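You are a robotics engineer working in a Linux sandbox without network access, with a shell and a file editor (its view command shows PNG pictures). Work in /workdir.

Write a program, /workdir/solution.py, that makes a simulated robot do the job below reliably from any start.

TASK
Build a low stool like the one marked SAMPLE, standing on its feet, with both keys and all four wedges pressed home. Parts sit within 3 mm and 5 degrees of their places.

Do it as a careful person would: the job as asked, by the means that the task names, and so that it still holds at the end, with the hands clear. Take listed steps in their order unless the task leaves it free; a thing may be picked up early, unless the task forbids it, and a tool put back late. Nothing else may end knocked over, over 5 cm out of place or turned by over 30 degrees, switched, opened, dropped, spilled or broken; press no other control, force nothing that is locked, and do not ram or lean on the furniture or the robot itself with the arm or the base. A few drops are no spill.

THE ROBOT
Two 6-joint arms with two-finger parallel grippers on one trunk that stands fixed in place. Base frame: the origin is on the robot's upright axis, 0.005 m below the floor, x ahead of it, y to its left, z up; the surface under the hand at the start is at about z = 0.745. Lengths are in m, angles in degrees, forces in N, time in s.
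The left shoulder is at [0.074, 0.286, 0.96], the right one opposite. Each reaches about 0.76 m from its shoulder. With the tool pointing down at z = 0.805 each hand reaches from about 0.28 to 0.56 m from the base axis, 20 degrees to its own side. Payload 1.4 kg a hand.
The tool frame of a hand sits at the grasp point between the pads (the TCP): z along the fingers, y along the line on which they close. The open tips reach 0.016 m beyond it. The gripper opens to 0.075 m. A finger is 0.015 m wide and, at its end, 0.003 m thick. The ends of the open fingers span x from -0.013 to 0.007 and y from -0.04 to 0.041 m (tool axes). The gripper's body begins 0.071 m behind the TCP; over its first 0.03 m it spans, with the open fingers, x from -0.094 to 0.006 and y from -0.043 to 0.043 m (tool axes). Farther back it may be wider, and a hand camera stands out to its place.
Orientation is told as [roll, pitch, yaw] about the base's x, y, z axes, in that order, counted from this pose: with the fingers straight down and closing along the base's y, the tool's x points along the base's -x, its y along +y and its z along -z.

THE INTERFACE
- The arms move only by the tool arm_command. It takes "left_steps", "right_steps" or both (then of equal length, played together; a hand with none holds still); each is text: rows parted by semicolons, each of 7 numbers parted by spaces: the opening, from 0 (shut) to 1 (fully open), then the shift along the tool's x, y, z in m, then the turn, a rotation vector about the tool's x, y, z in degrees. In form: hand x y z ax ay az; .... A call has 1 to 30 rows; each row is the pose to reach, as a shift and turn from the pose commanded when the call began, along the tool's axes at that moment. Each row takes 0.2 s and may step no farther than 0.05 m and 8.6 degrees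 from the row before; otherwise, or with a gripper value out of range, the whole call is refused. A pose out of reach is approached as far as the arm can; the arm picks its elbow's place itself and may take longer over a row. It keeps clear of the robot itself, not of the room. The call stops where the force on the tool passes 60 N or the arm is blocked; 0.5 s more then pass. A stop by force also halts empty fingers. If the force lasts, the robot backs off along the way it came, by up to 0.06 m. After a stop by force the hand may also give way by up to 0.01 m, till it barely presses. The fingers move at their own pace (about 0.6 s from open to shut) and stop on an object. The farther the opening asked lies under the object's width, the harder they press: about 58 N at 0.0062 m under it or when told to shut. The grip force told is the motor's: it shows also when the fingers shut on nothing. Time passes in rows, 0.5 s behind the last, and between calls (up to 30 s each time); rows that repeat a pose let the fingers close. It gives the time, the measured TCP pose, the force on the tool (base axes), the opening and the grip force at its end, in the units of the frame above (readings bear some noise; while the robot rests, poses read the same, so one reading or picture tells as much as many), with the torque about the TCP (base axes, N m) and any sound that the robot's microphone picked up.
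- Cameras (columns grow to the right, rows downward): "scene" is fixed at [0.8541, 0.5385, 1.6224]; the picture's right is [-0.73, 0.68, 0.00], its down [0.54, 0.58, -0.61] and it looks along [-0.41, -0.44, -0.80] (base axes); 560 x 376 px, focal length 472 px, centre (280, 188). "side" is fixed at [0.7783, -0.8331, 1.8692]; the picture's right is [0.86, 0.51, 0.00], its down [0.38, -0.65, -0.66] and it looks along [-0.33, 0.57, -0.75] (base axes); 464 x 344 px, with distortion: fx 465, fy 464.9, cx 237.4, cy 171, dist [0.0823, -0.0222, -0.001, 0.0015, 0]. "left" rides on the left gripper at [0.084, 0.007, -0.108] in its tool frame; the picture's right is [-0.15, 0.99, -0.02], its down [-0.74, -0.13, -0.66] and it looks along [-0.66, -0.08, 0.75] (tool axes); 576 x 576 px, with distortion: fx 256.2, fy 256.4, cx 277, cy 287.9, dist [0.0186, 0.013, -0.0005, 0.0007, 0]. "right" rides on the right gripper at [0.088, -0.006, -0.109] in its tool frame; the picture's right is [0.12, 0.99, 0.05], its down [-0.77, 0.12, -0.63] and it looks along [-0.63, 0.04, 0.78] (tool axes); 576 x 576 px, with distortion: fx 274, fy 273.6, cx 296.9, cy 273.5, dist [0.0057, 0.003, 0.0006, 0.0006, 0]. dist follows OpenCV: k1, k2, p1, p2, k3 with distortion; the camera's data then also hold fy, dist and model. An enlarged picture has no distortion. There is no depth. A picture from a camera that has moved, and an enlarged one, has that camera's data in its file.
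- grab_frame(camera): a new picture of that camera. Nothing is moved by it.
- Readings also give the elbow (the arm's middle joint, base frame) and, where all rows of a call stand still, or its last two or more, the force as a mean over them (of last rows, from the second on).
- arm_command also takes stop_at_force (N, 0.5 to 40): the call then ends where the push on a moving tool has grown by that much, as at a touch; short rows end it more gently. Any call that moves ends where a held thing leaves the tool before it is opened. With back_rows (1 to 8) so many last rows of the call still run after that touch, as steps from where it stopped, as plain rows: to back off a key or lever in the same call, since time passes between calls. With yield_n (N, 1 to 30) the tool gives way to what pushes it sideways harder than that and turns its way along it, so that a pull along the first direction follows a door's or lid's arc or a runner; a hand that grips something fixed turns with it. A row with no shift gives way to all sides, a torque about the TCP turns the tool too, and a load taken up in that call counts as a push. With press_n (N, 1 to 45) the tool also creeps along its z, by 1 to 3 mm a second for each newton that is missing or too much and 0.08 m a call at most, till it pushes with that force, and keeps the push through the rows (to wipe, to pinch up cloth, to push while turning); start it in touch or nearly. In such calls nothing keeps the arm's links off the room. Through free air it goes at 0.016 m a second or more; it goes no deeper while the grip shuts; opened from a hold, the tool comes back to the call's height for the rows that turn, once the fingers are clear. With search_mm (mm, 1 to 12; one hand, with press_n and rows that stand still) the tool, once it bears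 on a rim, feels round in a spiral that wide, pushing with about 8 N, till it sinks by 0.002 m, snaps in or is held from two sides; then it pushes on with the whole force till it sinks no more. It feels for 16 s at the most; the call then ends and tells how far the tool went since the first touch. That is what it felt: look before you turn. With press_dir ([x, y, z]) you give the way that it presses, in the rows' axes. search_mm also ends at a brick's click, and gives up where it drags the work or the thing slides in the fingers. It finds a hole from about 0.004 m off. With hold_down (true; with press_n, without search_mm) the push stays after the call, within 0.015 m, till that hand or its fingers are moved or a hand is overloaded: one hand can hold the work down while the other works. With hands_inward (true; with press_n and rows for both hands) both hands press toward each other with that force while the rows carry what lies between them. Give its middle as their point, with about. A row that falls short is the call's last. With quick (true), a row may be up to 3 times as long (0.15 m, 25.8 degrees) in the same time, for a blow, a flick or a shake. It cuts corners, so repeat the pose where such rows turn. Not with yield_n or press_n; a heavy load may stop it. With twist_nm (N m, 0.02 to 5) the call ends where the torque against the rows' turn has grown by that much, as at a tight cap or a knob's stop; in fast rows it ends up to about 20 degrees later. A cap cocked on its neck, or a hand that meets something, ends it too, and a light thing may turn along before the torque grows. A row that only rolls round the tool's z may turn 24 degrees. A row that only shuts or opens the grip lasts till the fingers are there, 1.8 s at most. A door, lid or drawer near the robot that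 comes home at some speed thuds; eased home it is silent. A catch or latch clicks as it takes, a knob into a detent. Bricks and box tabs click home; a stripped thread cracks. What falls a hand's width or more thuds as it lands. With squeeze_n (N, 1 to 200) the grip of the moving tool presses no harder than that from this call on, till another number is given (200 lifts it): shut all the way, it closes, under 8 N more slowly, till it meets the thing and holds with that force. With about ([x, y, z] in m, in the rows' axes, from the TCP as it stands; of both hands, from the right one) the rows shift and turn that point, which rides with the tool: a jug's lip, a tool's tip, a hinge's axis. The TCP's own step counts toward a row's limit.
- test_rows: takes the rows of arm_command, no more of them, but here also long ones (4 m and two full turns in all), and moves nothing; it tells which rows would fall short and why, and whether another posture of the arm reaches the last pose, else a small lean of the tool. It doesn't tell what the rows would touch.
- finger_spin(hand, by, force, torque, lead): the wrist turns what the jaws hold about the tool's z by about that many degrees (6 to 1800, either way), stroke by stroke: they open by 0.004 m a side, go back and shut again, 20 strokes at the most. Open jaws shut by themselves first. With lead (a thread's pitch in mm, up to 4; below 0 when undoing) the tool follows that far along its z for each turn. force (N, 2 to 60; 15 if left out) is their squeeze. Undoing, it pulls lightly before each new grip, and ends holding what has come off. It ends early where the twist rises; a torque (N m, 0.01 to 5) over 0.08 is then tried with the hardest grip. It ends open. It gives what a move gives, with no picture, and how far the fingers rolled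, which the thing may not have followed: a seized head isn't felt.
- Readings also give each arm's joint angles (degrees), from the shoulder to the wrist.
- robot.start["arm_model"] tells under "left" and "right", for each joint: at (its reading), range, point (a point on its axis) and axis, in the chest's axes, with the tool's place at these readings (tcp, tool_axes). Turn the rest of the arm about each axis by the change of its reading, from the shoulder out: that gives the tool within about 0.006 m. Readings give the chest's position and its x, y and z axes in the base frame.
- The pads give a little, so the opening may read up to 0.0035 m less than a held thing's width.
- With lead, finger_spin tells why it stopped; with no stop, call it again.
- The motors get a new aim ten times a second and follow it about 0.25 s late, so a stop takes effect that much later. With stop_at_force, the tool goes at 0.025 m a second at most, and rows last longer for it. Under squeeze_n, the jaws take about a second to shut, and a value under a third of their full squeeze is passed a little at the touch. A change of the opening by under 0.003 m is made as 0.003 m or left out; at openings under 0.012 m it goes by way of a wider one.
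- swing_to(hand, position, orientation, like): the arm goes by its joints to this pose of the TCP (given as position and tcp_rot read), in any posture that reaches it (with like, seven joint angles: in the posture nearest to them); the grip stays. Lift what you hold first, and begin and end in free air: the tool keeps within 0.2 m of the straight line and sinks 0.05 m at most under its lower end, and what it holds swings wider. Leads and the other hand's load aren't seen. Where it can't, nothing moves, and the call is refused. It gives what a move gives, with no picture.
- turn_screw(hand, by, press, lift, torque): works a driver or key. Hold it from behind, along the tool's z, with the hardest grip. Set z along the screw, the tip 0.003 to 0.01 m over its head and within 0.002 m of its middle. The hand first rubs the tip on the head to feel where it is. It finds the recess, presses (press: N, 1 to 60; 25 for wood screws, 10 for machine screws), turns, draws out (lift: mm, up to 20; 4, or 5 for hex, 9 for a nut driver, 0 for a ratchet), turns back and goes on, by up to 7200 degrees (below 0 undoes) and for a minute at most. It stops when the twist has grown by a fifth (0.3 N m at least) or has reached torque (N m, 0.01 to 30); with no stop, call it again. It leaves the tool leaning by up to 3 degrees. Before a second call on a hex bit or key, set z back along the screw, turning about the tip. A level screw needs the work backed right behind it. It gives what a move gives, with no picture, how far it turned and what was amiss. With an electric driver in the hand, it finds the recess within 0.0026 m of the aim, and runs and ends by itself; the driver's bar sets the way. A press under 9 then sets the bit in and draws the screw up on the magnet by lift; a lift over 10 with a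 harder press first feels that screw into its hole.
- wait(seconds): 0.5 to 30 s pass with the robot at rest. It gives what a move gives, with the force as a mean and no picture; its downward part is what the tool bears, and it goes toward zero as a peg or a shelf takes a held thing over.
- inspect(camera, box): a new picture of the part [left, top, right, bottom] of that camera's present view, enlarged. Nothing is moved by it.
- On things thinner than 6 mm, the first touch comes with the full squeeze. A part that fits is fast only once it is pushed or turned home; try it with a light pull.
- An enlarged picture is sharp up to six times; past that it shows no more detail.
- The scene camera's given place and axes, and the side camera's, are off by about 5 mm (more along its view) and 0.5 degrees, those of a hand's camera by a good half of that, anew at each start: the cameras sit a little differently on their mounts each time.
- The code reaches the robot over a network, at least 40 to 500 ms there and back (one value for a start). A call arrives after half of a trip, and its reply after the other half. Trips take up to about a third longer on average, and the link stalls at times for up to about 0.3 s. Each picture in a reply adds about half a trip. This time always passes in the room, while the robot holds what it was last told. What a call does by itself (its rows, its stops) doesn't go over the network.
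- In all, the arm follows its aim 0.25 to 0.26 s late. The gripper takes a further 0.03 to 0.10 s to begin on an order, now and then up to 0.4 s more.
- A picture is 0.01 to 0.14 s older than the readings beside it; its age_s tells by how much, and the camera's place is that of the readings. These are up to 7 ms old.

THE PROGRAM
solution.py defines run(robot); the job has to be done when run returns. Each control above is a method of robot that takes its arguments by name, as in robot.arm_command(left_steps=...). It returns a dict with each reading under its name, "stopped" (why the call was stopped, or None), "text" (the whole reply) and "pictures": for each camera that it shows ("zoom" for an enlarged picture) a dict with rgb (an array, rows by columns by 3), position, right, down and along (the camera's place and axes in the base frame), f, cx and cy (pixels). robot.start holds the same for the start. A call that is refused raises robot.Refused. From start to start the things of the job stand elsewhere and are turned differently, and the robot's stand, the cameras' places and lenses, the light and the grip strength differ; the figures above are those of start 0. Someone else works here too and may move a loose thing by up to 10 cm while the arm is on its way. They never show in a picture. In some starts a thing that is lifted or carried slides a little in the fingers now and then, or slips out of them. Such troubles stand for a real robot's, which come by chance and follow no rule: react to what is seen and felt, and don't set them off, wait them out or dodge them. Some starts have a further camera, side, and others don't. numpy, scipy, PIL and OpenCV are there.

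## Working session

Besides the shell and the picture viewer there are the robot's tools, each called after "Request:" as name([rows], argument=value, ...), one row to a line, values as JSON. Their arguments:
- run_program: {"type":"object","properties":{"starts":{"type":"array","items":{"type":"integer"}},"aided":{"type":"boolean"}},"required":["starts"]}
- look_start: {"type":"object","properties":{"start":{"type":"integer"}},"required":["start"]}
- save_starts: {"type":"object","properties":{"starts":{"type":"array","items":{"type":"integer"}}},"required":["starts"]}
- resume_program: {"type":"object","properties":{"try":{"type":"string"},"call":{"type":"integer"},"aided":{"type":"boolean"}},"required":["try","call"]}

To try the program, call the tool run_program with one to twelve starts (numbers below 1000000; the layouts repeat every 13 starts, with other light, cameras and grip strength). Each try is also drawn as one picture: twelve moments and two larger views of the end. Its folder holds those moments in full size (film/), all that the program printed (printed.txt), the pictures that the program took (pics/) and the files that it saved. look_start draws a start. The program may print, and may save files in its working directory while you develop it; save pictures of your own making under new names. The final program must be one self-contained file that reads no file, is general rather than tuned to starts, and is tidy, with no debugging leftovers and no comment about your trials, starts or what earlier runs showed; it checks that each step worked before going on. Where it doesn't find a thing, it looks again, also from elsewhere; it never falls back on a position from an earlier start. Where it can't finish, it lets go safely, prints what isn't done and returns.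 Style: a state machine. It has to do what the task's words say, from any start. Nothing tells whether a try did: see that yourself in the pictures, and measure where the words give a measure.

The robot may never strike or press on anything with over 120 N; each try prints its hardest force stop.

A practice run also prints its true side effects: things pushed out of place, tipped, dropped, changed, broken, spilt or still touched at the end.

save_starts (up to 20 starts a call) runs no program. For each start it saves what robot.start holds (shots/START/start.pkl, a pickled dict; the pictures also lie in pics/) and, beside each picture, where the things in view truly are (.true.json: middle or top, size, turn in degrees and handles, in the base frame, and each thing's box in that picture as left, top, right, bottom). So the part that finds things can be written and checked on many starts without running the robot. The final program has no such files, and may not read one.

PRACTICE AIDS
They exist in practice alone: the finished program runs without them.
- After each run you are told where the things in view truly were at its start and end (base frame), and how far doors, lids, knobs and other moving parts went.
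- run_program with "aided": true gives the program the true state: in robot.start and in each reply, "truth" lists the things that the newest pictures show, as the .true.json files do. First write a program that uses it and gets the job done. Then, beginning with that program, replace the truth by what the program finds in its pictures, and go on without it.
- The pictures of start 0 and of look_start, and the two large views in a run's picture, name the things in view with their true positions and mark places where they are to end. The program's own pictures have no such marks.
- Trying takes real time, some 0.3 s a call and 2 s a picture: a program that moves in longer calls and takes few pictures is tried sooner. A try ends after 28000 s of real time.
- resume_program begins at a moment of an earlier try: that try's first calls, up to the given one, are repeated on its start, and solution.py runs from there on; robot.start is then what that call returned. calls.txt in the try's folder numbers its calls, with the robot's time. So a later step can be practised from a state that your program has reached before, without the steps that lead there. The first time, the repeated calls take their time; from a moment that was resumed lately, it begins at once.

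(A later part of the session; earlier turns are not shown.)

```bash
cd /workdir; sed -n 1,320p src/h_plan.py
```

```text
# ----------------------------------------------------------------------------
# Choosing grasps, the building site and places to put parts aside
# ----------------------------------------------------------------------------

PAD = np.array([0.0015, 0.0, 0.010])
SPARE = 66  # how many millimetres the first end is drawn out till the second one stands
MOVE = 2.5  # the cost of putting a part down and taking it up again


def both_ways(*values):
    return sorted({sign * value for value in values for sign in (1, -1)})


# For each kind: the axis on which the fingers close, the width there, and the pads' places with their costs.
PINCHES = {
    "foot": [(0, 42, [((0, y, 7), (y / 45) ** 2) for y in both_ways(0, 20, 40, 60)])],
    "board": [(1, 56, [((x, 0, 7), (x / 45) ** 2) for x in both_ways(0, 25, 50, 75, 120)])],
    "stretcher": [(1, 24, [((x, 0, 20), (x / 60) ** 2) for x in both_ways(0, 25, 50, 70, 125)])],
    "end": [(0, 20, [((0, y, 90), (y / 45) ** 2) for y in both_ways(0, 25, 48)]),
            (1, 30, [((0, y, 121), 1.2) for y in both_ways(34)])],
    "key": [(1, 10, [((0, 0, 55), 0.0)]), (0, 16.5, [((0, 0, 57), 1.0)])],
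    "wedge": [(0, 19, [((0, 0, 28), 0.0)]), (1, 6.6, [((0, 0, 31), 6.0)])],
}
# The same for parts that have fallen over.
FALLEN_PINCHES = {
    **PINCHES,
    "foot": [(2, 24, [((-11, y, 12), (y / 30) ** 2) for y in both_ways(0, 25, 50)]),
             (0, 42, [((0, y, 4), (y / 30) ** 2) for y in both_ways(0, 25, 50)])],
    "board": [(2, 18, [((x, 16, 9), (x / 30) ** 2) for x in both_ways(0, 25, 50, 75)])],
    "stretcher": [(2, 44, [((x, 8, 22), (x / 30) ** 2) for x in both_ways(0, 25, 50, 75)])],
    "end": [(0, 20, [((0, 52, z), (z / 45 - 1.2) ** 2) for z in (15, 54, 93)]),
            (1, 50.6, [((-3, y, z), 0.0) for y in both_ways(37.7) for z in (49, 59)]),
            (2, 56.6, [((-5, y, 10.3), 1.0) for y in both_ways(0, 4)]),
            (1, 70, [((0, 0, -8), 1.2)]), PINCHES["end"][1]],
}
TILTS = (-30, -15, 0, 8, 16, 24, 32, 40, 46, 52)
FLIPS = (np.eye(4), HALF_TURN)

# The degrees that the joints and the metres that the hand should have to spare: as a rule, and at a pinch.
Margin = collections.namedtuple("Margin", "leeway room")
MARGINS = Margin(2.5, 0.001), Margin(0.5, -0.0012)

Grasps = collections.namedtuple("Grasps", "T width cost")
Plan = collections.namedtuple("Plan", "arm flip grasp width opening way")


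@functools.lru_cache(maxsize=64)
def make_grasps(kind, scale, rest):
    """Tool poses in the frame of a part that rests in some way, with the widths between the pads and the costs."""
    found, fingers = [], {side: finger_shape(side) for side in (1, -1)}
    lie = lying_pose(SHAPES[kind], scale, RESTS[kind][rest])
    clear = 0.0023 if rest and kind in PINS else 0.0038

    def is_free(T, opening):
        jaws = (Solid(finger, 1.0, T[None] @ pose(side * opening / 2 * Y)) for side, finger in fingers.items())
        return all(clearances(jaw, [Solid(SHAPES[kind], scale, lie)], 0.002) > 0.0015 for jaw in jaws)

    for axis, width, places in (FALLEN_PINCHES if rest else PINCHES)[kind]:
        if abs(lie[2, axis]) < 0.5:
            for (point, cost), side, tilt in itertools.product(places, (0, 180), TILTS + (-38,) * (rest > 0)):
                yaw = side + 90 * (abs(lie[0, axis]) > 0.5)
                T = tool_pose(apply(lie, np.array(point) * scale / 1000), yaw, tilt) @ pose(-PAD)
                T = lifted(T, max(clear - apply(T, fingers[1].corners)[:, 2].min(), 0))
                if not rest or (tilt < 50 and is_free(T, width * scale / 1000 + 0.012)):
                    found.append((inv(lie) @ T, width * scale / 1000, cost + (tilt / 32) ** 2))
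    return Grasps(*(np.array([row[i] for row in found]).reshape(shape) for i, shape in enumerate(((-1, 4, 4), -1, -1))))


def make_pokes(kind):
    """Tool poses that put the shut fingertips on a key's or wedge's head; a key's height shows only from its side."""
    found = []
    for yaw, tilt, x in itertools.product((0, 90, 180, 270), TILTS, (0, -3, 3)):
        tip = (0.0015 + 0.0055 * np.sign(tilt), 0, 0.016)
        T = tool_pose((x / 1000, 0, 0), yaw, tilt) @ pose(np.negative(tip))
        found.append((T, 0.0, (x / 6) ** 2 + (tilt / 32) ** 2 + 20 * (kind == "key" and yaw in (0, 180))))
    return Grasps(*map(np.array, zip(*found)))


def make_touches():
    """Tool poses that put the lowest point of the shut fingertips on the origin, leaning in any way."""
    found = []
    for yaw, tilt, roll in itertools.product(range(0, 360, 20), range(-30, 46, 15), both_ways(0, 18, 36, 50)):
        T = tool_pose((0, 0, 0), yaw, tilt) @ pose(R=rot(X, roll))
        tip = (0.0015, 0, 0.016) - np.sign(T[2, :3].round(2)) * (0.0055, 0.0022, 0)
        found.append((T @ pose(-tip), 0.0, (tilt ** 2 + roll ** 2) / 45 ** 2))
    return Grasps(*map(np.array, zip(*found)))


def make_clamps():
    """Tool poses that put the open fingers astride the origin, closing along x."""
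    found = [(tool_pose((0, 0, 0), yaw, tilt) @ pose(-PAD), 0.056, (tilt / 32) ** 2)
             for yaw in (90, 270) for tilt in TILTS]
    return Grasps(*map(np.array, zip(*found)))


class Slot:
    """A place in the stool, in millimetres, with the offsets along which its part comes and the slot that hosts it."""

    def __init__(self, kind, place, *offsets, lean=0.0, host=None):
        self.kind, self.place, self.offsets, self.part = kind, np.array(place, float), np.array(offsets, float), None
        self.lean, self.host, self.pushes, self.limit, self.driven = lean, host, 0, 0.0, False

    def home(self, scale):
        return pose(self.place * scale / 1000, rot(Y, self.lean))

    def way(self, scale):
        return np.array([self.home(scale) @ pose(offset * scale / 1000) for offset in self.offsets])


def make_slots():
    """The stool's places in the order of building."""
    feet = [Slot("foot", (x, 0, 0), (0, 0, 40), (0, 0, 0)) for x in (-95, 95)]
    first = Slot("end", (-95, 0, 24), (0, 0, 35), (0, 0, 0), host=feet[0])
    stretcher = Slot("stretcher", (0, 0, 56), (6, 0, 10), (-SPARE, 0, 0))
    second = Slot("end", (95, 0, 24), (0, 0, 35), (-24, 0, 0), (0, 0, 0), host=feet[1])
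    keys = [Slot("key", (109.8 * side, 0, 59.6), (0, 0, 44), (0, 0, 24), lean=3.6 * side, host=stretcher)
            for side in (-1, 1)]
    boards = [Slot("board", (0, y, 134), (0, 0, 32), (0, 0, 0)) for y in (-34, 34)]
    wedges = [Slot("wedge", (end.place[0], y, 138), (0, 0, 24), (0, 0, 6), host=end)
              for end in (first, second) for y in (-34, 34)]
    return [*feet, first, stretcher, second, *keys, *boards, *wedges]


# Where the slots stand in that order. The threaded ones are filled while the first end is held.
FIRST, STRETCHER, SECOND = 2, 3, 4
FEET, FRAME, THREADED, KEYS, WEDGES = slice(2), slice(5), slice(3, 5), slice(5, 7), slice(9, 13)


def flat_poses(x, y, z, yaw):
    poses = np.tile(np.eye(4), (len(x), 1, 1))
    poses[:, :3, :3] = Rotation.from_rotvec(np.outer(yaw, Z), degrees=True).as_matrix()
    poses[:, 0, 3], poses[:, 1, 3], poses[:, 2, 3] = x, y, z
    return poses


def is_on_end(kind, T):
    """Whether a part at a pose stands on its tip or stub, as it does in its rack."""
    return kind not in LOOSE and not rest_of(kind, T)


def way_down(spot):
    return np.array([lifted(spot, 0.04), spot])


def patch(low, high):
    """Points that cover a rectangle on the bench."""
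    x, y = np.meshgrid(*(np.linspace(a, b, int((b - a) / 0.015) + 2) for a, b in zip(low[:2], high[:2])))
    return np.column_stack([x.ravel(), y.ravel(), np.zeros(x.size)])


def plan_gaps(points, poses, solids):
    """For each pose, how far the points stay from some solids as seen from above."""
    cell, origin = 0.002, WORK_AREA[0] - 0.2
    grid = np.ones(((WORK_AREA[1] + 0.2 - origin) / cell).astype(int)[::-1], np.uint8)
    for shape, size, T in solids:
        corners = (apply(T, shape.corners * size)[:, :2] - origin) / cell
        cv2.fillConvexPoly(grid, cv2.convexHull(corners.round().astype(np.int32)), 0)
    moved = points @ poses[:, :2, :3].transpose(0, 2, 1) + poses[:, None, :2, 3]
    return lookup(cv2.distanceTransform(grid, cv2.DIST_L2, 5), (moved - origin) / cell).min(1) * cell


class Planner:
    def __init__(self, rig, parts, slots, edge):
        self.rig, self.scene, self.parts, self.slots, self.edge = rig, rig.scene, parts, slots, edge
        racked = np.mean([part.world()[:3, 3] for part in parts if part.kind not in LOOSE], axis=0)
        self.holder, self.builder = (rig.arms[hand] for hand in (HANDS if racked[1] < 0 else HANDS[::-1]))
        across = [apply(inv(edge) @ T, shape.corners * size)[:, 0] for shape, size, T in rig.things()]
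        self.span = np.concatenate(across).min() - 0.03, np.concatenate(across).max() + 0.08
        self.stool = self.scene.add(Node("stool", rig.bench, np.eye(4)), 0, 0)
        self.holding = []

    @property
    def site(self):
        return self.stool.world()

    def grasps(self, kind, T=WORLD):
        return make_grasps(kind, round(self.scene.scale, 3), rest_of(kind, T))

    def solid(self, kind, T):
        return Solid(SHAPES[kind], self.scene.scale, T)

    def arms_for(self, kind):
        return [self.builder] if kind in ("end", "stretcher") else [self.builder, self.holder]

    # -- grasps --------------------------------------------------------------

    def opening_for(self, arm, start, grasp, width, obstacles, margin):
        """How far to open the fingers to come down freely on a grasp, or None."""
        path = inverse(arm.hand, np.array([lifted(start @ grasp, h) for h in (0, 0.012, 0.025, 0.045)]))
        for slack in (0.02, 0.012):
            opening = min(width + slack, FULL_OPENING)
            if self.rig.room(arm, path, opening, obstacles, limit=0.003).min() > 0.0015 + margin.room / 2:
                return opening
        return None

    def choose(self, kind, start, way, arms, obstacles, wary=(), margin=MARGINS[0], flips=FLIPS):
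        """The easiest plan to take a part, either way round, from a pose along a way; None if there is none.

        The arm stays clear of the obstacles, and well clear of the wary ones."""
        grasps, options = self.grasps(kind, start), []
        for arm, flip in itertools.product(arms, flips):
            poses = np.array([start, lifted(start, 0.045), *way @ flip])
            strains = arm.strain(poses[:, None] @ grasps.T, margin.leeway)
            costs = grasps.cost + strains[:2].max(0) + strains[2:].max(0)
            options += [(cost, arm, flip, flip @ T, width)
                        for cost, T, width in zip(costs, grasps.T, grasps.width) if np.isfinite(cost)]
        best, around = (np.inf, None), [*obstacles, *wary, self.solid(kind, start)]
        for cost, arm, flip, grasp, width in sorted(options, key=lambda option: option[0])[:150]:
            path = inverse(arm.hand, way @ grasp)
            if cost < best[0] and self.rig.room(arm, path, width + 0.008, obstacles, limit=0.002).min() > margin.room:
                opening = self.opening_for(arm, start @ flip, grasp, width, around, margin)
                gap = min(clearances(body, wary, 0.05).min() for body, _ in arm.bodies(path, width + 0.02))
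                if opening and gap > 0.009 + 3 * margin.room and cost + 40 * (0.05 - gap) < best[0]:
                    best = cost + 40 * (0.05 - gap), Plan(arm, flip, grasp, width, opening, way)
        return best[1]

    def approach(self, grasps, way, obstacles):
        """The easiest plan for an empty hand to follow a way in one of some poses."""
        for margin in MARGINS:
            strains = {arm: arm.strain(way[:, None] @ grasps.T, margin.leeway).max(0) for arm in self.rig.free_arms()}
            options = [(cost + strain, arm, T, width) for arm in strains
                       for strain, T, width, cost in zip(strains[arm], *grasps) if np.isfinite(strain)]
            for _, arm, T, width in sorted(options, key=lambda option: option[0]):
                path = inverse(arm.hand, way @ T)
                if self.rig.room(arm, path, width, obstacles, limit=0.003).min() > 0.0015 + margin.room:
                    return Plan(arm, np.eye(4), T, width, width, way)
        raise Setback("no hand can get at a key or wedge")

    def hand_costs(self, arm, grasps, poses, obstacles, slack):
        """The costs of grasps, infinite where the hand alone would touch obstacles at one of a part's poses."""
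        costs = grasps.cost.copy()
        for width in np.unique(grasps.width):
            own = np.flatnonzero(grasps.width == width)
            for body, extra in arm.hand_bodies((poses[:, None] @ grasps.T[own]).reshape(-1, 4, 4), width + slack):
                gaps = np.minimum(clearances(body, obstacles, 0.006), heights(body) - self.rig.floor()) - extra
                costs[own[gaps.reshape(len(poses), -1).min(0) < 0.0015]] = np.inf
        return costs

    def taking_costs(self, arm, kind, start, obstacles):
        """The costs of each grasp on a part that lies at a pose among obstacles."""
        grasps, poses = self.grasps(kind, start), np.array([start, lifted(start, 0.02), lifted(start, 0.045)])
        return (self.hand_costs(arm, grasps, poses, obstacles + [self.solid(kind, start)], 0.012)
                + arm.strain(poses[::2, None] @ grasps.T).max(0))

    @staticmethod
    def lying_costs(arm, grasps, spots):
        """The costs of each grasp on a part at each of some free spots."""
        return grasps.cost + np.maximum(*(arm.strain(lifted(spots, h)[:, None] @ grasps.T) for h in (0, 0.045)))

    def twins(self, kind):
        """For each grasp, the one that it becomes when the part is turned by half a turn."""
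        T = self.grasps(kind).T
        return np.abs((HALF_TURN @ T)[:, None] - T).sum((2, 3)).argmin(1)

    # -- the stages of the job, as they should come --------------------------

    def built(self, slot, site):
        """The solids of the stool just before a slot is filled."""
        scale, count = self.scene.scale, self.slots.index(slot)
        drawn = pose(-SPARE * scale / 1000 * X) if count in (STRETCHER, SECOND) else np.eye(4)
        return [self.solid(other.kind, site @ (drawn if other.place[0] <= 0 else np.eye(4)) @ other.home(scale))
                for other in self.slots[:count]]

    def supply(self, kind, parts):
        """The parts of a kind in the order of their use, which begins on the holder's side."""
        shoulder = self.holder.links[0].T
        return sorted((part for part in parts if part.kind == kind), key=lambda part: distance(part.world(), shoulder))

    def waiting(self, slot, layout, part=None):
        """The solids around the stool just before a slot is filled, with the parts lying as a layout tells."""
        count = self.slots.index(slot)
        kinds = {other.kind for other in self.slots[count:]}
        gone = [other.part for other in self.slots[:count]] + [part]
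        return self.rig.things(self.parts) + [self.solid(other.kind, T) for other, T in layout.items()
                                              if other.kind in kinds and other not in gone]

    def hold(self, slot, end, shift, obstacles, margin=MARGINS[0]):
        """A plan to bring an end from where it stands to its slot, shifted along the stool by some millimetres."""
        scale = self.scene.scale
        goal = self.site @ slot.home(scale) @ pose(shift * scale / 1000 * X)
        arm = self.holder if slot is self.slots[FIRST] else self.builder
        return self.choose("end", end, np.array([end, goal]), [arm], obstacles, (), margin, FLIPS[:1])

    def delivery(self, part, start, slot, layout):
        """A plan that would take a part from a pose into a slot when its turn comes, or None."""
        scale = self.scene.scale
        obstacles = self.waiting(slot, layout, part) + self.built(slot, self.site)
        way = self.site @ slot.way(scale)
        wary = self.holding if slot in self.slots[THREADED] else []
        return self.choose(part.kind, start, way, self.arms_for(part.kind), obstacles, wary)

    # -- the site ------------------------------------------------------------

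    def zone(self):
        """The rectangle, in the stool's frame, that building needs."""
        return np.array([(-141 - SPARE, -82, 0), (130, 82, 100)]) * self.scene.scale / 1000

    def on_bench(self, points, poses):
        """For each pose, how far the points lie within the bench's known part."""
        local = inv(self.edge) @ poses
        x, y = np.moveaxis(points @ local[:, :2, :3].transpose(0, 2, 1) + local[:, None, :2, 3], 2, 0)
        return np.minimum.reduce([y, x - self.span[0], self.span[1] - x]).min(1)

    def sites(self, layout):
        """Poses for the stool, the easiest first, judged by the arms' reach."""
        scale, floor = self.scene.scale, self.rig.floor()
        grid = np.meshgrid(np.arange(0.2, 0.65, 0.015), np.arange(-0.3, 0.31, 0.015), np.arange(0, 360, 10))
        x, y, yaw = (axis.ravel() for axis in grid)
        sites = flat_poses(x, y, floor, yaw)
        feet = np.vstack([patch(*np.array([(x - 21, -82), (x + 21, 82)]) * scale / 1000) for x in (-95 - SPARE, 95)])
        sites = sites[self.on_bench(feet, sites) > 0]
        fixed = self.rig.things([part for part in self.parts if part.kind in LOOSE])
        room = np.minimum(self.on_bench(feet, sites) + 0.012, plan_gaps(patch(*self.zone()), sites, fixed))
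        sites, costs = sites[room > 0.015], 0.05 / room[room > 0.015]

        def reach(arm, tools, own):
            """At each site, the least cost among some sequences of tool poses."""
            usable = np.flatnonzero(np.isfinite(own))
```

```bash
cd /workdir; sed -n 320,610p src/h_plan.py
```

```text
            usable = np.flatnonzero(np.isfinite(own))
            totals = [(own[usable] + arm.strain(part[:, None, None] @ tools[:, usable]).max(1)).min(1, initial=np.inf)
                      for part in np.array_split(sites, len(sites) // 300 + 1)]
            return np.concatenate(totals)

        origin = pose(floor * Z)
        for slot in sorted(self.slots, key=lambda slot: -slot.place[2]):
            grasps, way = self.grasps(slot.kind), slot.way(scale)
            tools, kin = way[[0, -1], None] @ grasps.T, self.supply(slot.kind, layout)
            if slot.kind not in LOOSE:
                kin = kin[[other for other in self.slots if other.kind == slot.kind].index(slot):]
            around = {part: T for part, T in layout.items() if part in kin or part.kind != slot.kind}
            options = []
            for arm in self.arms_for(slot.kind):
                placing = self.hand_costs(arm, grasps, origin @ way, self.built(slot, origin), 0.008)
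                taking = np.min([self.taking_costs(arm, slot.kind, layout[part], self.waiting(slot, around, part))
                                 for part in (kin if slot.kind in LOOSE else kin[:1])], axis=0)
                taking = np.minimum(taking, taking[self.twins(slot.kind)]) - grasps.cost
                options.append(reach(arm, tools, placing + np.minimum(taking, MOVE if slot.kind in LOOSE else np.inf)))
            costs = costs + np.min(options, axis=0)
            if slot is self.slots[FIRST]:
                way = np.array([lifted(way[-1], 0.045), shifted(way[-1], -SPARE * scale / 1000 * X)])
                costs += reach(self.holder, way[:, None] @ grasps.T, grasps.cost)
            if slot.kind == "key":
                head = apply(slot.home(scale), SHAPES["key"].high * Z * scale)
                pokes, way = make_pokes("key"), np.array([pose(head + height * Z) for height in (0.045, 0)])
                own = self.hand_costs(self.builder, pokes, origin @ way, self.built(slot, origin), 0.0)
                costs += np.min([reach(arm, way[:, None] @ pokes.T, own) for arm in self.rig.arms.values()], axis=0)
            sites, costs = sites[np.isfinite(costs)], costs[np.isfinite(costs)]
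            if DEBUG>1: print("   ",slot.kind,slot.place,len(sites))
            if not len(sites):
                return []
        for part, T in layout.items():
            if part.kind in ("board", "stretcher"):
                costs += MOVE * (plan_gaps(patch(*self.zone()), sites, [self.solid(part.kind, T)]) < 0.02)
        if DEBUG: print('sites',len(sites),np.sort(costs)[:5])
        return sites[np.argsort(costs)]

    def choose_site(self):
        """Settle on the easiest site at which the whole job can be played through."""
        layout = {part: part.world() for part in self.parts}
        tried = []
        for site in self.sites(layout):
            if len(tried) < 40 and not any(is_near(site, T, 0.025, 15) for T in tried):
                tried.append(site)
                self.stool.T = lifted(site, -self.rig.floor())
                if self.rehearse(dict(layout)):
                    return site
        return None

    def rehearse(self, layout):
        scale, racked = self.scene.scale, {part: T for part, T in layout.items() if part.kind not in LOOSE}
        end = self.site @ self.slots[FIRST].home(scale)
        hold = self.hold(self.slots[FIRST], end, -SPARE, self.waiting(self.slots[FIRST], racked))
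        if hold is None:
            return False
        self.holding = self.holder.solids(inverse(self.holder.hand, hold.way[-1] @ hold.grasp), hold.width)
        for slot in self.slots:
            kin = self.supply(slot.kind, racked)
            if kin:
                part = next((part for part in kin if self.delivery(part, racked[part], slot, racked)), None)
                if DEBUG and not part: print('  no delivery',slot.kind,slot.place)
                if part is None:
                    return False
                del racked[part]
        placed = {}
        for _ in range(12):
            if len(placed) == 2 and not self.unready(layout):
                return True
            move = self.next_move(layout, placed)
            if move is None:
                if DEBUG: print('  stuck',[p.kind for p in self.unready(layout)],len(placed))
                return False
            part, slot, plan = move
            layout[part] = plan.way[-1]
            if DEBUG: print('  move',part.kind,plan.arm.hand,'slot' if slot else 'aside',plan.way[-1][:2,3].round(2),round(yaw_of(plan.way[-1])),'tilt',round(180-tilt_of(plan.grasp)),'at',apply(plan.grasp,PAD)*1000); getattr(self,'log',[]).append((part,plan.way[-1]))
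            if slot:
                placed[part] = slot
        return False

    # -- readying the loose parts --------------------------------------------

    def zone_solid(self):
        return Solid(Shape([box(*(self.zone().T.ravel() * 1000))], creases=False), 1.0, self.site)

    def goals(self, kind):
        return [slot for slot in self.slots if slot.kind == kind and slot.part is None]

    def footprint(self, kind, T):
        """Points in a part's frame that cover what it covers of the bench at a pose."""
        R = resting(kind, T)
        corners = SHAPES[kind].corners @ R.T * self.scene.scale
        return patch(corners.min(0), corners.max(0)) @ R

    def is_ready(self, part, T, layout, slots):
        """Whether a part lying at a pose is off the site and can later be taken from there to any of some slots."""
        return (plan_gaps(self.footprint(part.kind, T), T[None], [self.zone_solid()])[0] > 0.012
                and all(self.delivery(part, T, slot, layout) for slot in slots))

    def unready(self, layout):
        """The boards and the stretcher that have to be moved before the first end is stood up."""
        return [part for part, T in layout.items() if part.kind in ("board", "stretcher") and not self.slots[FIRST].part
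                and not self.is_ready(part, T, layout, self.goals(part.kind))]

    def next_move(self, layout, placed):
        """The next (part, slot or None, plan) that clears the site or sets a foot on it; None if there is none."""
        unready = sorted(self.unready(layout), key=lambda part: part.kind != "stretcher")
        for part in unready:
            plan = self.aside(part, layout, self.goals(part.kind))
            if plan:
                return part, None, plan
        feet = [part for part in layout if part.kind == "foot" and part not in placed]
        for part in unready + feet:
            plan = self.tug(part, layout)
            if plan:
                return part, None, plan
        slots = [slot for slot in self.slots[FEET] if slot not in placed.values()]
        for slot, part in itertools.product(slots, feet):
            way, others = self.site @ slot.way(self.scene.scale), self.waiting(self.slots[0], layout, part)
            if clearances(self.solid("foot", way[-1:]), others, 0.01)[0] > 0.008:
                plan = self.choose("foot", layout[part], way, self.rig.free_arms(), others, self.rig.busy())
                if plan:
                    return part, slot, plan
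        for part in feet:
            plan = self.aside(part, layout, slots)
            if plan:
                return part, None, plan
        return None

    def free_spots(self, kind, T, others):
        """Poses on the bench for a part lying as it does at a pose, with their crowding and their gap to the site."""
        lie = lying_pose(SHAPES[kind], self.scene.scale, resting(kind, T))
        x, y, yaw = np.random.default_rng(2).uniform((0.2, -0.75, 0), (0.7, 0.75, 360), (12000, 3)).T
        spots, outline = flat_poses(x, y, self.rig.floor(), yaw) @ lie, self.footprint(kind, T)
        room = np.minimum(plan_gaps(outline, spots, others), self.on_bench(outline, spots) + 0.005)
        spots, room = spots[room > 0.018][:2500], room[room > 0.018][:2500]
        return spots, 0.05 / np.minimum(room, 0.08), plan_gaps(outline, spots, [self.zone_solid()])

    def parking(self, arm):
        """A free place on which a hand can set its load down as it lay; failing that, the one that it came from."""
        part = arm.load
        spots, crowding, off_site = self.free_spots(part.kind, arm.source, self.rig.things() + self.rig.partner(arm))
        tools = spots @ inv(part.T)
        costs = crowding + (off_site < 0.02) + np.maximum(arm.strain(tools), arm.strain(lifted(tools, 0.04)))
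        usable = (index for index in np.argsort(costs)[:100] if np.isfinite(costs[index]))
        return next((spots[index] for index in usable if self.is_passable(arm, spots[[index]])), arm.source)

    def is_passable(self, arm, way):
        """Whether a hand can take its load along a way as it holds it now."""
        tools = way @ inv(arm.load.T)
        return (arm.leeway(tools).min() > -1
                and self.rig.room(arm, inverse(arm.hand, tools), arm.gripped, self.rig.things()).min() > -0.003)

    def aside(self, part, layout, slots):
        """A plan that puts a part where it can later be taken to its slot, or a step nearer to that."""
        scale, kind, start = self.scene.scale, part.kind, layout[part]
        grasps, arms = self.grasps(kind, start), self.rig.free_arms()
        if not len(grasps.T) or (is_on_end(kind, start) and kind != "key"):
            return None
        others, margin = self.waiting(self.slots[0], layout, part), MARGINS[rest_of(kind, start) > 0]
        spots, crowding, off_site = self.free_spots(kind, start, others)
        lying = {arm: self.lying_costs(arm, grasps, spots) for arm in self.rig.arms.values()}
        bring = np.min([(lying[arm] + self.taking_costs(arm, kind, start, others)).min(1) for arm in arms], axis=0)
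        onward = []
        for slot in slots:
            around, options = self.built(slot, self.site) + self.holding * (slot in self.slots[THREADED]), []
            for arm, flip in itertools.product(self.arms_for(kind), FLIPS):
                way = self.site @ slot.way(scale) @ flip
                placing = self.hand_costs(arm, grasps, way, around, 0.008) + arm.strain(way[:, None] @ grasps.T).max(0)
                options.append((lying[arm] + placing).min(1))
            onward.append(np.min(options, axis=0))
        if kind == "foot":
            later = np.min(onward, axis=0) + crowding
        else:
            nearness = np.where(off_site > 0.022, 0.05 / np.maximum(off_site, 0.01), np.inf)
            later = np.max(onward, axis=0) + crowding + nearness
        for hops in range(4):
            costs = bring + later
            for index in np.argsort(costs)[:25]:
                spot = spots[index]
                if np.isfinite(costs[index]) and (kind == "foot" or hops or self.is_ready(part, spot, layout, slots)):
                    plan = self.choose(kind, start, way_down(spot), arms, others, self.rig.busy(), margin)
                    if plan:
                        return plan
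            by_grasp = {arm: (lying[arm] + later[:, None]).min(0, initial=np.inf) for arm in arms}
            later = crowding + np.min([(lying[arm] + by_grasp[arm]).min(1) for arm in arms], axis=0)
        return None

    def rolled_ways(self, kind, start, others, roll):
        """Ways that set a part down rolled by some degrees toward its next face, and each arm's costs per grasp."""
        grasps, arms = self.grasps(kind, start), self.rig.free_arms()
        after, before = (pose(R=RESTS[kind][rest_of(kind, start) - back]) for back in (roll > 0, 0))
        spots, crowding, off_site = self.free_spots(kind, after, others)
        onward = np.min([self.lying_costs(arm, self.grasps(kind, after), spots).min(1) for arm in arms], axis=0)
        spots = spots @ inv(after) @ blend(before, after, roll / 90)
        spots = lifted(spots, self.rig.floor() + 0.001 - heights(self.solid(kind, spots)).min(initial=1))
        ways = spots[:, None] @ np.array([pose(0.045 * before[2, :3]), np.eye(4)])
        return ways, {arm: (onward + crowding + MOVE * (off_site < 0.03))[:, None]
                      + self.hand_costs(arm, grasps, spots[:1], [], 0.002)
                      + arm.strain(ways[:, :, None] @ grasps.T).max(1) for arm in arms}

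    def tipping(self, part, layout, rolls):
        """A plan that rolls a part by one of some angles; failing that, one that lays it where it can be rolled."""
        kind, start, others = part.kind, layout[part], self.waiting(self.slots[0], layout, part)
        rolling, later = {}, 0.0
        for roll in (*rolls, 0):
            ways, placing = self.rolled_ways(kind, start, others, roll)
            if roll:
                rolling = {arm: costs.min(0) for arm, costs in placing.items()}
            else:
                later = np.min([(placing[arm] + rolling[arm]).min(1, initial=40) for arm in placing], axis=0)
            options = []
            for arm in placing:
                costs = (self.taking_costs(arm, kind, start, others) + placing[arm]).min(1) + later
                options += [(cost, arm, way) for cost, way in zip(costs, ways) if np.isfinite(cost)]
            if DEBUG: print('  tip options',roll,len(options),np.sort([o[0] for o in options])[:5])
            for _, arm, way in sorted(options, key=lambda option: option[0])[:60]:
                plan = self.choose(kind, start, way, [arm], others, self.rig.busy(), MARGINS[1], FLIPS[:1])
                if plan:
                    return plan
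        return None

    def is_cornered(self, part, layout):
        """Whether no free hand can take a part squarely as it lies."""
        others = self.waiting(self.slots[0], layout, part)
        return not any(np.isfinite(self.taking_costs(arm, part.kind, layout[part], others)).any()
                       for arm in self.rig.free_arms())

    def tug(self, part, layout):
        """For a part that no hand can take squarely: a plan to take it askew, so that the closing fingers turn it."""
        if not self.is_cornered(part, layout):
            return None
        kind, start, arms = part.kind, layout[part], self.rig.free_arms()
        grasps, others = self.grasps(kind, start), self.waiting(self.slots[0], layout, part)
        options = []
        for arm, skew, (grasp, width, cost) in itertools.product(arms, both_ways(10, 20, 30), zip(*grasps)):
            pivot = apply(start @ grasp, PAD)
            swung = np.array([pose(pivot, rot(Z, share * skew)) @ pose(-pivot) @ start for share in (0.3, 0.65, 1)])
            strain = arm.strain(np.array([swung[-1], lifted(swung[-1], 0.045)]) @ grasp).max()
            if np.isfinite(strain):
                options.append((cost + strain + (skew / 20) ** 2, arm, swung, grasp, width))
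        for _, arm, swung, grasp, width in sorted(options, key=lambda option: option[0]):
            path = inverse(arm.hand, np.array([lifted(swung[-1] @ grasp, h) for h in (0, 0.012, 0.025, 0.045)]))
            if (self.rig.room(arm, path, FULL_OPENING, others + [self.solid(kind, start)], limit=0.003).min() > 0.002
                    and clearances(self.solid(kind, swung), others, 0.01).min() > 0.006):
                inward = unit((arm.shoulder - start[:3, 3]) * (1, 1, 0))
                spots = np.array([shifted(swung[-1], pull * inward) for pull in (0.06, 0.03, 0.0)])
                free = ((clearances(self.solid(kind, spots), others, 0.02) > 0.018)
                        & (self.on_bench(self.footprint(kind, start), spots) > 0))
                spot = spots[free.argmax() if free.any() else -1]
                return Plan(arm, inv(start) @ swung[-1], grasp, width, FULL_OPENING, way_down(spot))
        return None

    def crown(self, kind, T):
        """A point on top of a part at a pose, near its middle but well off its holes."""
        shape, scale = SHAPES[kind], self.scene.scale
        eye, reach = apply(T, shape.middle * scale) + Z, min(shape.radius / 10, 0.007)
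        for offset in sorted(itertools.product(both_ways(0, 0.025, 0.05), repeat=2), key=np.linalg.norm):
            rays = (*offset, -1) + reach * np.array([0 * X, X, -X, Y, -Y])
            depths = shape.cast(apply(inv(T), eye) / scale, rays @ T[:3, :3] / scale)[0]
            if depths.max() < depths.min() + 0.01:
                return eye + depths[0] * rays[0]
        raise Setback("the %s offers no face to the fingertips" % kind)

    def drag(self, part):
        """For a part that no hand can take at all: a plan to draw it into the open under the shut fingertips."""
        rig, kind, start = self.rig, part.kind, part.world()
        others, outline, arms = rig.things([part]), self.footprint(kind, start), rig.free_arms()
        touches, crown, options = make_touches(), pose(self.crown(kind, start)), []
        touching = {arm: self.hand_costs(arm, touches, crown[None], others, 0.0) for arm in arms}
        tools = inv(start) @ crown @ touches.T
        for heading, count in itertools.product(range(0, 360, 15), (4, 7, 11, 16)):
            way = np.array([shifted(start, 0.01 * step * rot(Z, heading) @ X) for step in range(count)])
            gaps, inside = clearances(self.solid(kind, way), others, 0.003), self.on_bench(outline, way)[-1]
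            before, after = np.minimum(plan_gaps(outline, way[[0, -1]], others), 0.05)
            if gaps.min() > gaps[0] - 0.002 and inside > 0.01:
                taking = min(self.taking_costs(arm, kind, way[-1], others).min(initial=np.inf) for arm in arms)
                for arm in arms if np.isfinite(taking) or after > before + 0.005 else ():
                    costs = (min(taking, 12) + 0.1 / (after + 0.005) + 0.08 * count + touching[arm]
                             + arm.strain(way[[0, -1], None] @ tools).max(0))
                    options += [(cost, arm, T, way) for cost, T in zip(costs, tools) if np.isfinite(cost)]
        for _, arm, T, way in sorted(options, key=lambda option: option[0]):
            paths = (inverse(arm.hand, poses @ T) for poses in (way_down(way[-1]), way, lifted(way, 0.012)))
            if all(rig.room(arm, path, 0.0, others, limit=0.003).min() > 0.002 for path in paths):
                return Plan(arm, np.eye(4), T, 0.0, 0.0, way)
        return None
```

```bash
cd /workdir; cat src/i_skill.py
```

```text
# ----------------------------------------------------------------------------
# Handling parts
# ----------------------------------------------------------------------------

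HOVER = 0.045


def is_amiss(report, node):
    """Whether a fit's report says that a thing doesn't show where it should."""
    share, weight = report.get(node, (1, 0))
    return (share * weight + 3) / (weight + 3) < 0.5


class Hands:
    """Taking, carrying and releasing parts, with a look before and after each."""

    def __init__(self, rig):
        self.rig, self.scene = rig, rig.scene
        self.towed = {}

    def mm(self, x, y, z):
        """A shift in the stool's millimetres."""
        return pose(np.array([x, y, z]) * self.scene.scale / 1000)

    def middle(self, node):
        return apply(node.world(), node.shape.middle * self.scene.scale)

    def lowest(self, node, T=None):
        """The height of a thing's lowest point, as it is or at a pose."""
        return heights(self.scene.solid(node, (node.world() if T is None else T)[None]))[0]

    # -- looking -------------------------------------------------------------

    def unsettle(self, node, millimetres):
        """Allow that a thing has slid in the fingers, or on what it stands on."""
        holder = next((arm for arm in self.rig.arms.values() if arm.load is node), None)
        if holder:
            self.scene.loosen(node, *millimetres * np.array([(1, 0.05, 1), (0.1, 1.4, 0.1)]), holder.tool.T)
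        else:
            self.scene.loosen(node, *millimetres * np.array([(1, 1, 0), (0, 0, 0.5)]), WORLD)

    def follow(self):
        """A foot goes where the end that stands in it goes."""
        for foot, end in self.towed.items():
            T = end.world()
            self.scene.reset(foot, self.rig.bench, flat_pose(*T[:2, 3], 0, yaw_of(T)), (1, 1, 0), (0, 0, 1))

    def shove(self, node, millimetres):
        """Allow that a thing, with all that it is built into, has been shifted well."""
        root = next(link for link in node.chain() if link.parent.parent is None)
        self.unsettle(root, millimetres)
        if root is not node:
            self.scene.loosen(node, 1.5, 1.5)

    def pictures(self, arms, point=None, span=0.15):
        """Views from some hands, and close ones round a point from all cameras that see it; anew if a hand stirs."""
        rig = self.rig
        close = [name for name, camera in rig.cameras.items() if point is not None
                 and distance(camera.world(), pose(point)) > 1.1 * span and rig.sees(name, point, span)]
        for _ in range(3):
            views = [rig.picture(arm.hand) for arm in arms]
            tools = [arm.tool.T for arm in arms]
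            views += [rig.picture(name, point, span) for name in close[::-1]][::-1]
            if all(is_near(arm.tool.T, T, 0.0002, 0.04) for arm, T in zip(arms, tools)):
                break
            if DEBUG: print('   stirred')
        return views

    def compare(self, views, subjects=(), shift=6):
        """Fit the scene to some views, in which the subjects may have shifted by some millimetres."""
        self.follow()
        report = self.rig.fit(views, subjects, lambda node: self.shove(node, shift))
        if DEBUG: DEBUG.looked(self, views, report, subjects)
        return report

    def watch(self, arms, subjects=(), point=None, span=0.15, shift=6):
        """Look with some hands, and closely round a point; the subjects must show about where expected."""
        report = self.compare(self.pictures(arms, point, span), subjects, shift)
        for node in subjects:
            if is_amiss(report, node):
                raise Setback("the %s isn't where it should be" % node.kind, node)
        return report

    def look_round(self, point, span, count=3):
        """Go to places from which the free hands see a point, the best one last, and yield the views at each."""
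        for arm, T in self.rig.vantages(point, span, count)[::-1]:
            with contextlib.suppress(NoWay):
                self.go(arm, T, FULL_OPENING)
                yield self.pictures([arm], point, span)

    def examine(self, arm, part, subjects=()):
        """Look at a part with one hand; at a small one also closely."""
        small = part.shape.radius < 0.05
        return self.watch([arm], [part, *subjects], self.middle(part) if small else None, 0.1)

    # -- moving --------------------------------------------------------------

    def rest(self, arm, turn=45, wary=()):
        """Put an empty hand up and aside, well clear of the other arm, looking toward the middle of the bench."""
        usual, wary = tool_pose((0.29, 0.34 * arm.side, 1.02), -turn * arm.side, 15), [*wary, *self.rig.partner(arm)]
        for swing in (0, 20, 40, 60):
            T = pose(arm.shoulder, rot(Z, swing * arm.side)) @ pose(-arm.shoulder) @ usual
            bodies = arm.bodies([inverse(arm.hand, T)], FULL_OPENING)
            if all(clearances(body, wary, 0.07)[0] > 0.06 for body, _ in bodies):
                break
        if not is_near(arm.tool.T, T, 0.04, 10):
            self.rig.travel(arm, T)

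    def go(self, arm, T, opening=None):
        """Take a tool through free air to a pose; the other hand first makes room, if it is empty."""
        for other in self.rig.free_arms():
            if other is not arm and arm.leeway(T) > -1:
                self.rest(other, wary=arm.solids(inverse(arm.hand, T), arm.width))
        if opening is not None:
            arm.grip = opening / FULL_OPENING
        self.rig.travel(arm, T)

    @staticmethod
    def tool_for(arm, T):
        """The tool's pose that gives its load a pose."""
        return T @ inv(arm.load.T)

    def bring(self, arm, *poses, step=0.012, forces=()):
        """Take a load straight through some poses, its origin exerting a force at each."""
        leads = [arm.yielding(force, T[:3, 3]) for force, T in zip(forces, poses)]
        self.rig.glide(arm, *[self.tool_for(arm, T) for T in poses], step=step, leads=leads)

    def carry(self, arm, T, subjects=()):
        """Take a load through free air to a pose, and see how it sits in the fingers there."""
        self.go(arm, self.tool_for(arm, T))
        self.unsettle(arm.load, 0.4)
        self.examine(arm, arm.load, subjects)

    def line_up(self, arm, goal, subjects, mouths, helpers=()):
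        """Bring a load before the mouths of its joints, as closely as looking again allows; the goal is a function."""
        mouths = np.atleast_2d(mouths)
        self.bring(arm, goal())
        self.unsettle(arm.load, 0.3)
        self.watch([arm, *helpers], [arm.load, *subjects], mouths.mean(0), 0.12 + np.ptp(mouths, axis=0).max())
        self.rig.settle(arm, self.tool_for(arm, goal()), 0.0014, mouths)
        arm.way_out = arm.tool.T

    # -- taking and releasing ------------------------------------------------

    def take(self, part, plan):
        """Come down on a part and shut the fingers on it."""
        rig, arm = self.rig, plan.arm

        def target(height):
            return lifted(part.world() @ plan.flip @ plan.grasp, height)

        if DEBUG: DEBUG.plan(part, plan)
        self.go(arm, target(HOVER), plan.opening)
        if part.parent is rig.bench:
            self.unsettle(part, 5)
        if part not in self.watch([arm], [part]):
            raise Setback("the %s is out of sight" % part.kind, part)
        rig.glide(arm, target(0.014))
        self.watch([arm], [part])
        arm.trim(0.5)
        rig.glide(arm, target(0), step=0.006)
        rig.settle(arm, target(0), 0.002, tries=3)
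        rig.set_grip(arm, 0, 5)
        if abs(arm.width + 0.0007 - plan.width) > 0.0025:
            rig.set_grip(arm, plan.opening)
            raise Setback("the fingers didn't shut squarely on the %s" % part.kind, part)
        self.attach(part, plan)

    def attach(self, part, plan):
        """The pads square and centre the part that they hold."""
        arm = plan.arm
        T = inv(arm.tool.T) @ part.world() @ plan.flip
        axis = np.abs(T[1, :3]).argmax()
        R = turned(np.cross(T[:3, axis] * np.sign(T[1, axis]), Y)) @ T[:3, :3]
        pinched = apply(inv(T), PAD)
        pinched[axis] = apply(plan.grasp, PAD)[axis]
        self.scene.reset(part, arm.tool, pose(PAD - R @ pinched, R), (1.2, 0.5, 1.2), (0.4, 2, 0.4), arm.tool.T)
        arm.load, arm.gripped, arm.source, arm.fumbles = part, plan.width, part.world(), 0
        arm.locate(arm.q)

    def fetch(self, part, plan):
        """Take a part and lift it clear; higher, if it swings down in the fingers."""
        arm = plan.arm
        self.take(part, plan)
        base = self.lowest(part)
        for _ in range(3):
            arm.way_out = lifted(arm.tool.T, HOVER)
            self.rig.glide(arm, arm.way_out)
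            arm.trim(0.7)
            self.examine(arm, part)
            if self.lowest(part) > base + HOVER / 4:
                break

    def back_out(self, arm):
        """After a setback, take a load out of the joint that it was going into, and see how it sits in the fingers."""
        arm.fumbles += 1
        if arm.way_out is not None:
            way_out, arm.way_out = arm.way_out, None
            self.rig.glide(arm, way_out, step=0.005)
        part = arm.load
        if is_amiss(self.compare(self.pictures([arm], self.middle(part), 3 * part.shape.radius), [part], 15), part):
            arm.fumbles += 1

    def release(self, arm, parent, T, millimetres, degrees, slack=0.014):
        """Open the fingers; the part is then expected at a pose against a new parent."""
        part = arm.load
        self.rig.set_grip(arm, arm.gripped + slack)
        arm.load = arm.way_out = None
        self.scene.reset(part, parent, T, millimetres, degrees)
        arm.locate(arm.q)

    def let_slip(self, arm):
        """Open the fingers; the part is expected where it was taken from, if that is below, or else on the bench."""
        T = arm.load.world()
        below = np.linalg.norm((T - arm.source)[:2, 3]) < 0.015
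        T = arm.source if below else lifted(T, self.rig.floor() - self.lowest(arm.load))
        self.release(arm, self.rig.bench, inv(self.rig.bench.T) @ T, *ASKEW)

    def shed(self, arm, T):
        """Lower a load by feel toward a pose, however it hangs in the fingers, and let go."""
        tool = self.tool_for(arm, T)
        self.go(arm, lifted(tool, 0.07))
        self.rig.sink(arm, tool[:3, 3], tool[2, 3], TOUCH)
        self.rig.relax(arm)
        self.let_slip(arm)
        self.withdraw(arm)

    def withdraw(self, arm, height=HOVER):
        """Raise an empty hand in the plane of its pads, on a slant where that gives it more room."""
        rig, T = self.rig, arm.tool.T
        obstacles, level = rig.things() + rig.partner(arm), unit(np.cross(T[:3, 1], Z))

        def goal(slant):
            return shifted(T, height * (np.cross(level, T[:3, 1]) + slant * level))

        def merit(slant):
            path = straight(arm, T, goal(slant), height / 6)
            gaps = [-1] if path is None else rig.room(arm, path, arm.width, obstacles)
            return min(gaps) + np.mean(gaps) - 0.002 * abs(slant)

        rig.glide(arm, goal(max((0, -0.4, 0.4, -0.9, 0.9), key=merit)))
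        arm.trim(0.7)

    def slip_out(self, arm):
        """Draw the lower finger from under a part along the bench, steepening it so that the part slides off."""
        T = arm.tool.T
        up = T[:3, 1] * np.sign(T[2, 1])
        tip, ahead, slope = apply(T, 0.016 * Z) - arm.width / 2 * up, unit(up * (1, 1, 0)), np.degrees(np.arccos(up[2]))
        goals = (pose(tip - 0.03 * ahead, rot(np.cross(Z, ahead), share * (48 - slope))) @ pose(-tip) @ T
                 for share in (1, 0.7, 0.4, 0))
        self.rig.glide(arm, next((goal for goal in goals if arm.leeway(goal) > 0), T), step=0.008, leads=[arm.lead])

    def move(self, part, plan):
        """Fetch a part and set it on the bench at the end of a plan's way; firmly, if it is to drop over an edge."""
        rig, arm, T = self.rig, plan.arm, plan.way[-1]
        self.fetch(part, plan)
        level = lifted(T, -self.lowest(part, T))
        rest = settled(part.kind, self.scene.scale, level)
        drop = angle_between(rest, level)
        force, rides_finger = 4 * (drop > 5), drop > 30
        self.carry(arm, lifted(rig.bench.T @ level, 0.04))
        self.bring(arm, lifted(rig.bench.T @ level, 0.006))
        rig.settle(arm, self.tool_for(arm, lifted(rig.bench.T @ level, 0.006)), 0.002, tries=3)
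        self.bring(arm, lifted(rig.bench.T @ level, -0.002), step=0.004, forces=[-force * Z])
        self.release(arm, rig.bench, rest, 0.01, 0.01, 0.034 if rides_finger else 0.014)
        if rides_finger:
            self.slip_out(arm)
        self.unsettle(part, 3 + force)
        self.withdraw(arm)
        self.watch([arm], [part])

    def drag(self, part, plan):
        """Bear on a part with the shut fingertips and draw it along a plan's way, over which they come in."""
        rig, arm = self.rig, plan.arm
        tool, pull = plan.way[0] @ plan.grasp, (plan.way[-1] - plan.way[0])[:3, 3]
        crown = apply(plan.grasp, 0.016 * Z)

        def target(height, share=0):
            return shifted(tool, apply(part.world() - plan.way[0], crown) + height * Z + share * pull)

        if DEBUG: DEBUG.plan(part, plan)
        self.go(arm, target(HOVER, 1), 0.0)
        self.watch([arm], [part])
        rig.glide(arm, target(0.012, 1), target(0.012))
        self.examine(arm, part)
        rig.settle(arm, target(0.005), 0.0015)
        leads = [arm.yielding(force, apply(part.world(), crown)) for force in (-5 * Z, 2 * unit(pull) - 5 * Z)]
        rig.glide(arm, target(0), target(0, 1), step=0.004, leads=leads)
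        if DEBUG: print('!!  dragged',pull*1000,arm.force,(arm.tool.T-target(0,1))[:3,3]*1000)
        rig.relax(arm)
        rig.glide(arm, target(HOVER, 1))
        self.scene.reset(part, rig.bench, inv(rig.bench.T) @ shifted(part.world(), pull), *ASKEW)
```

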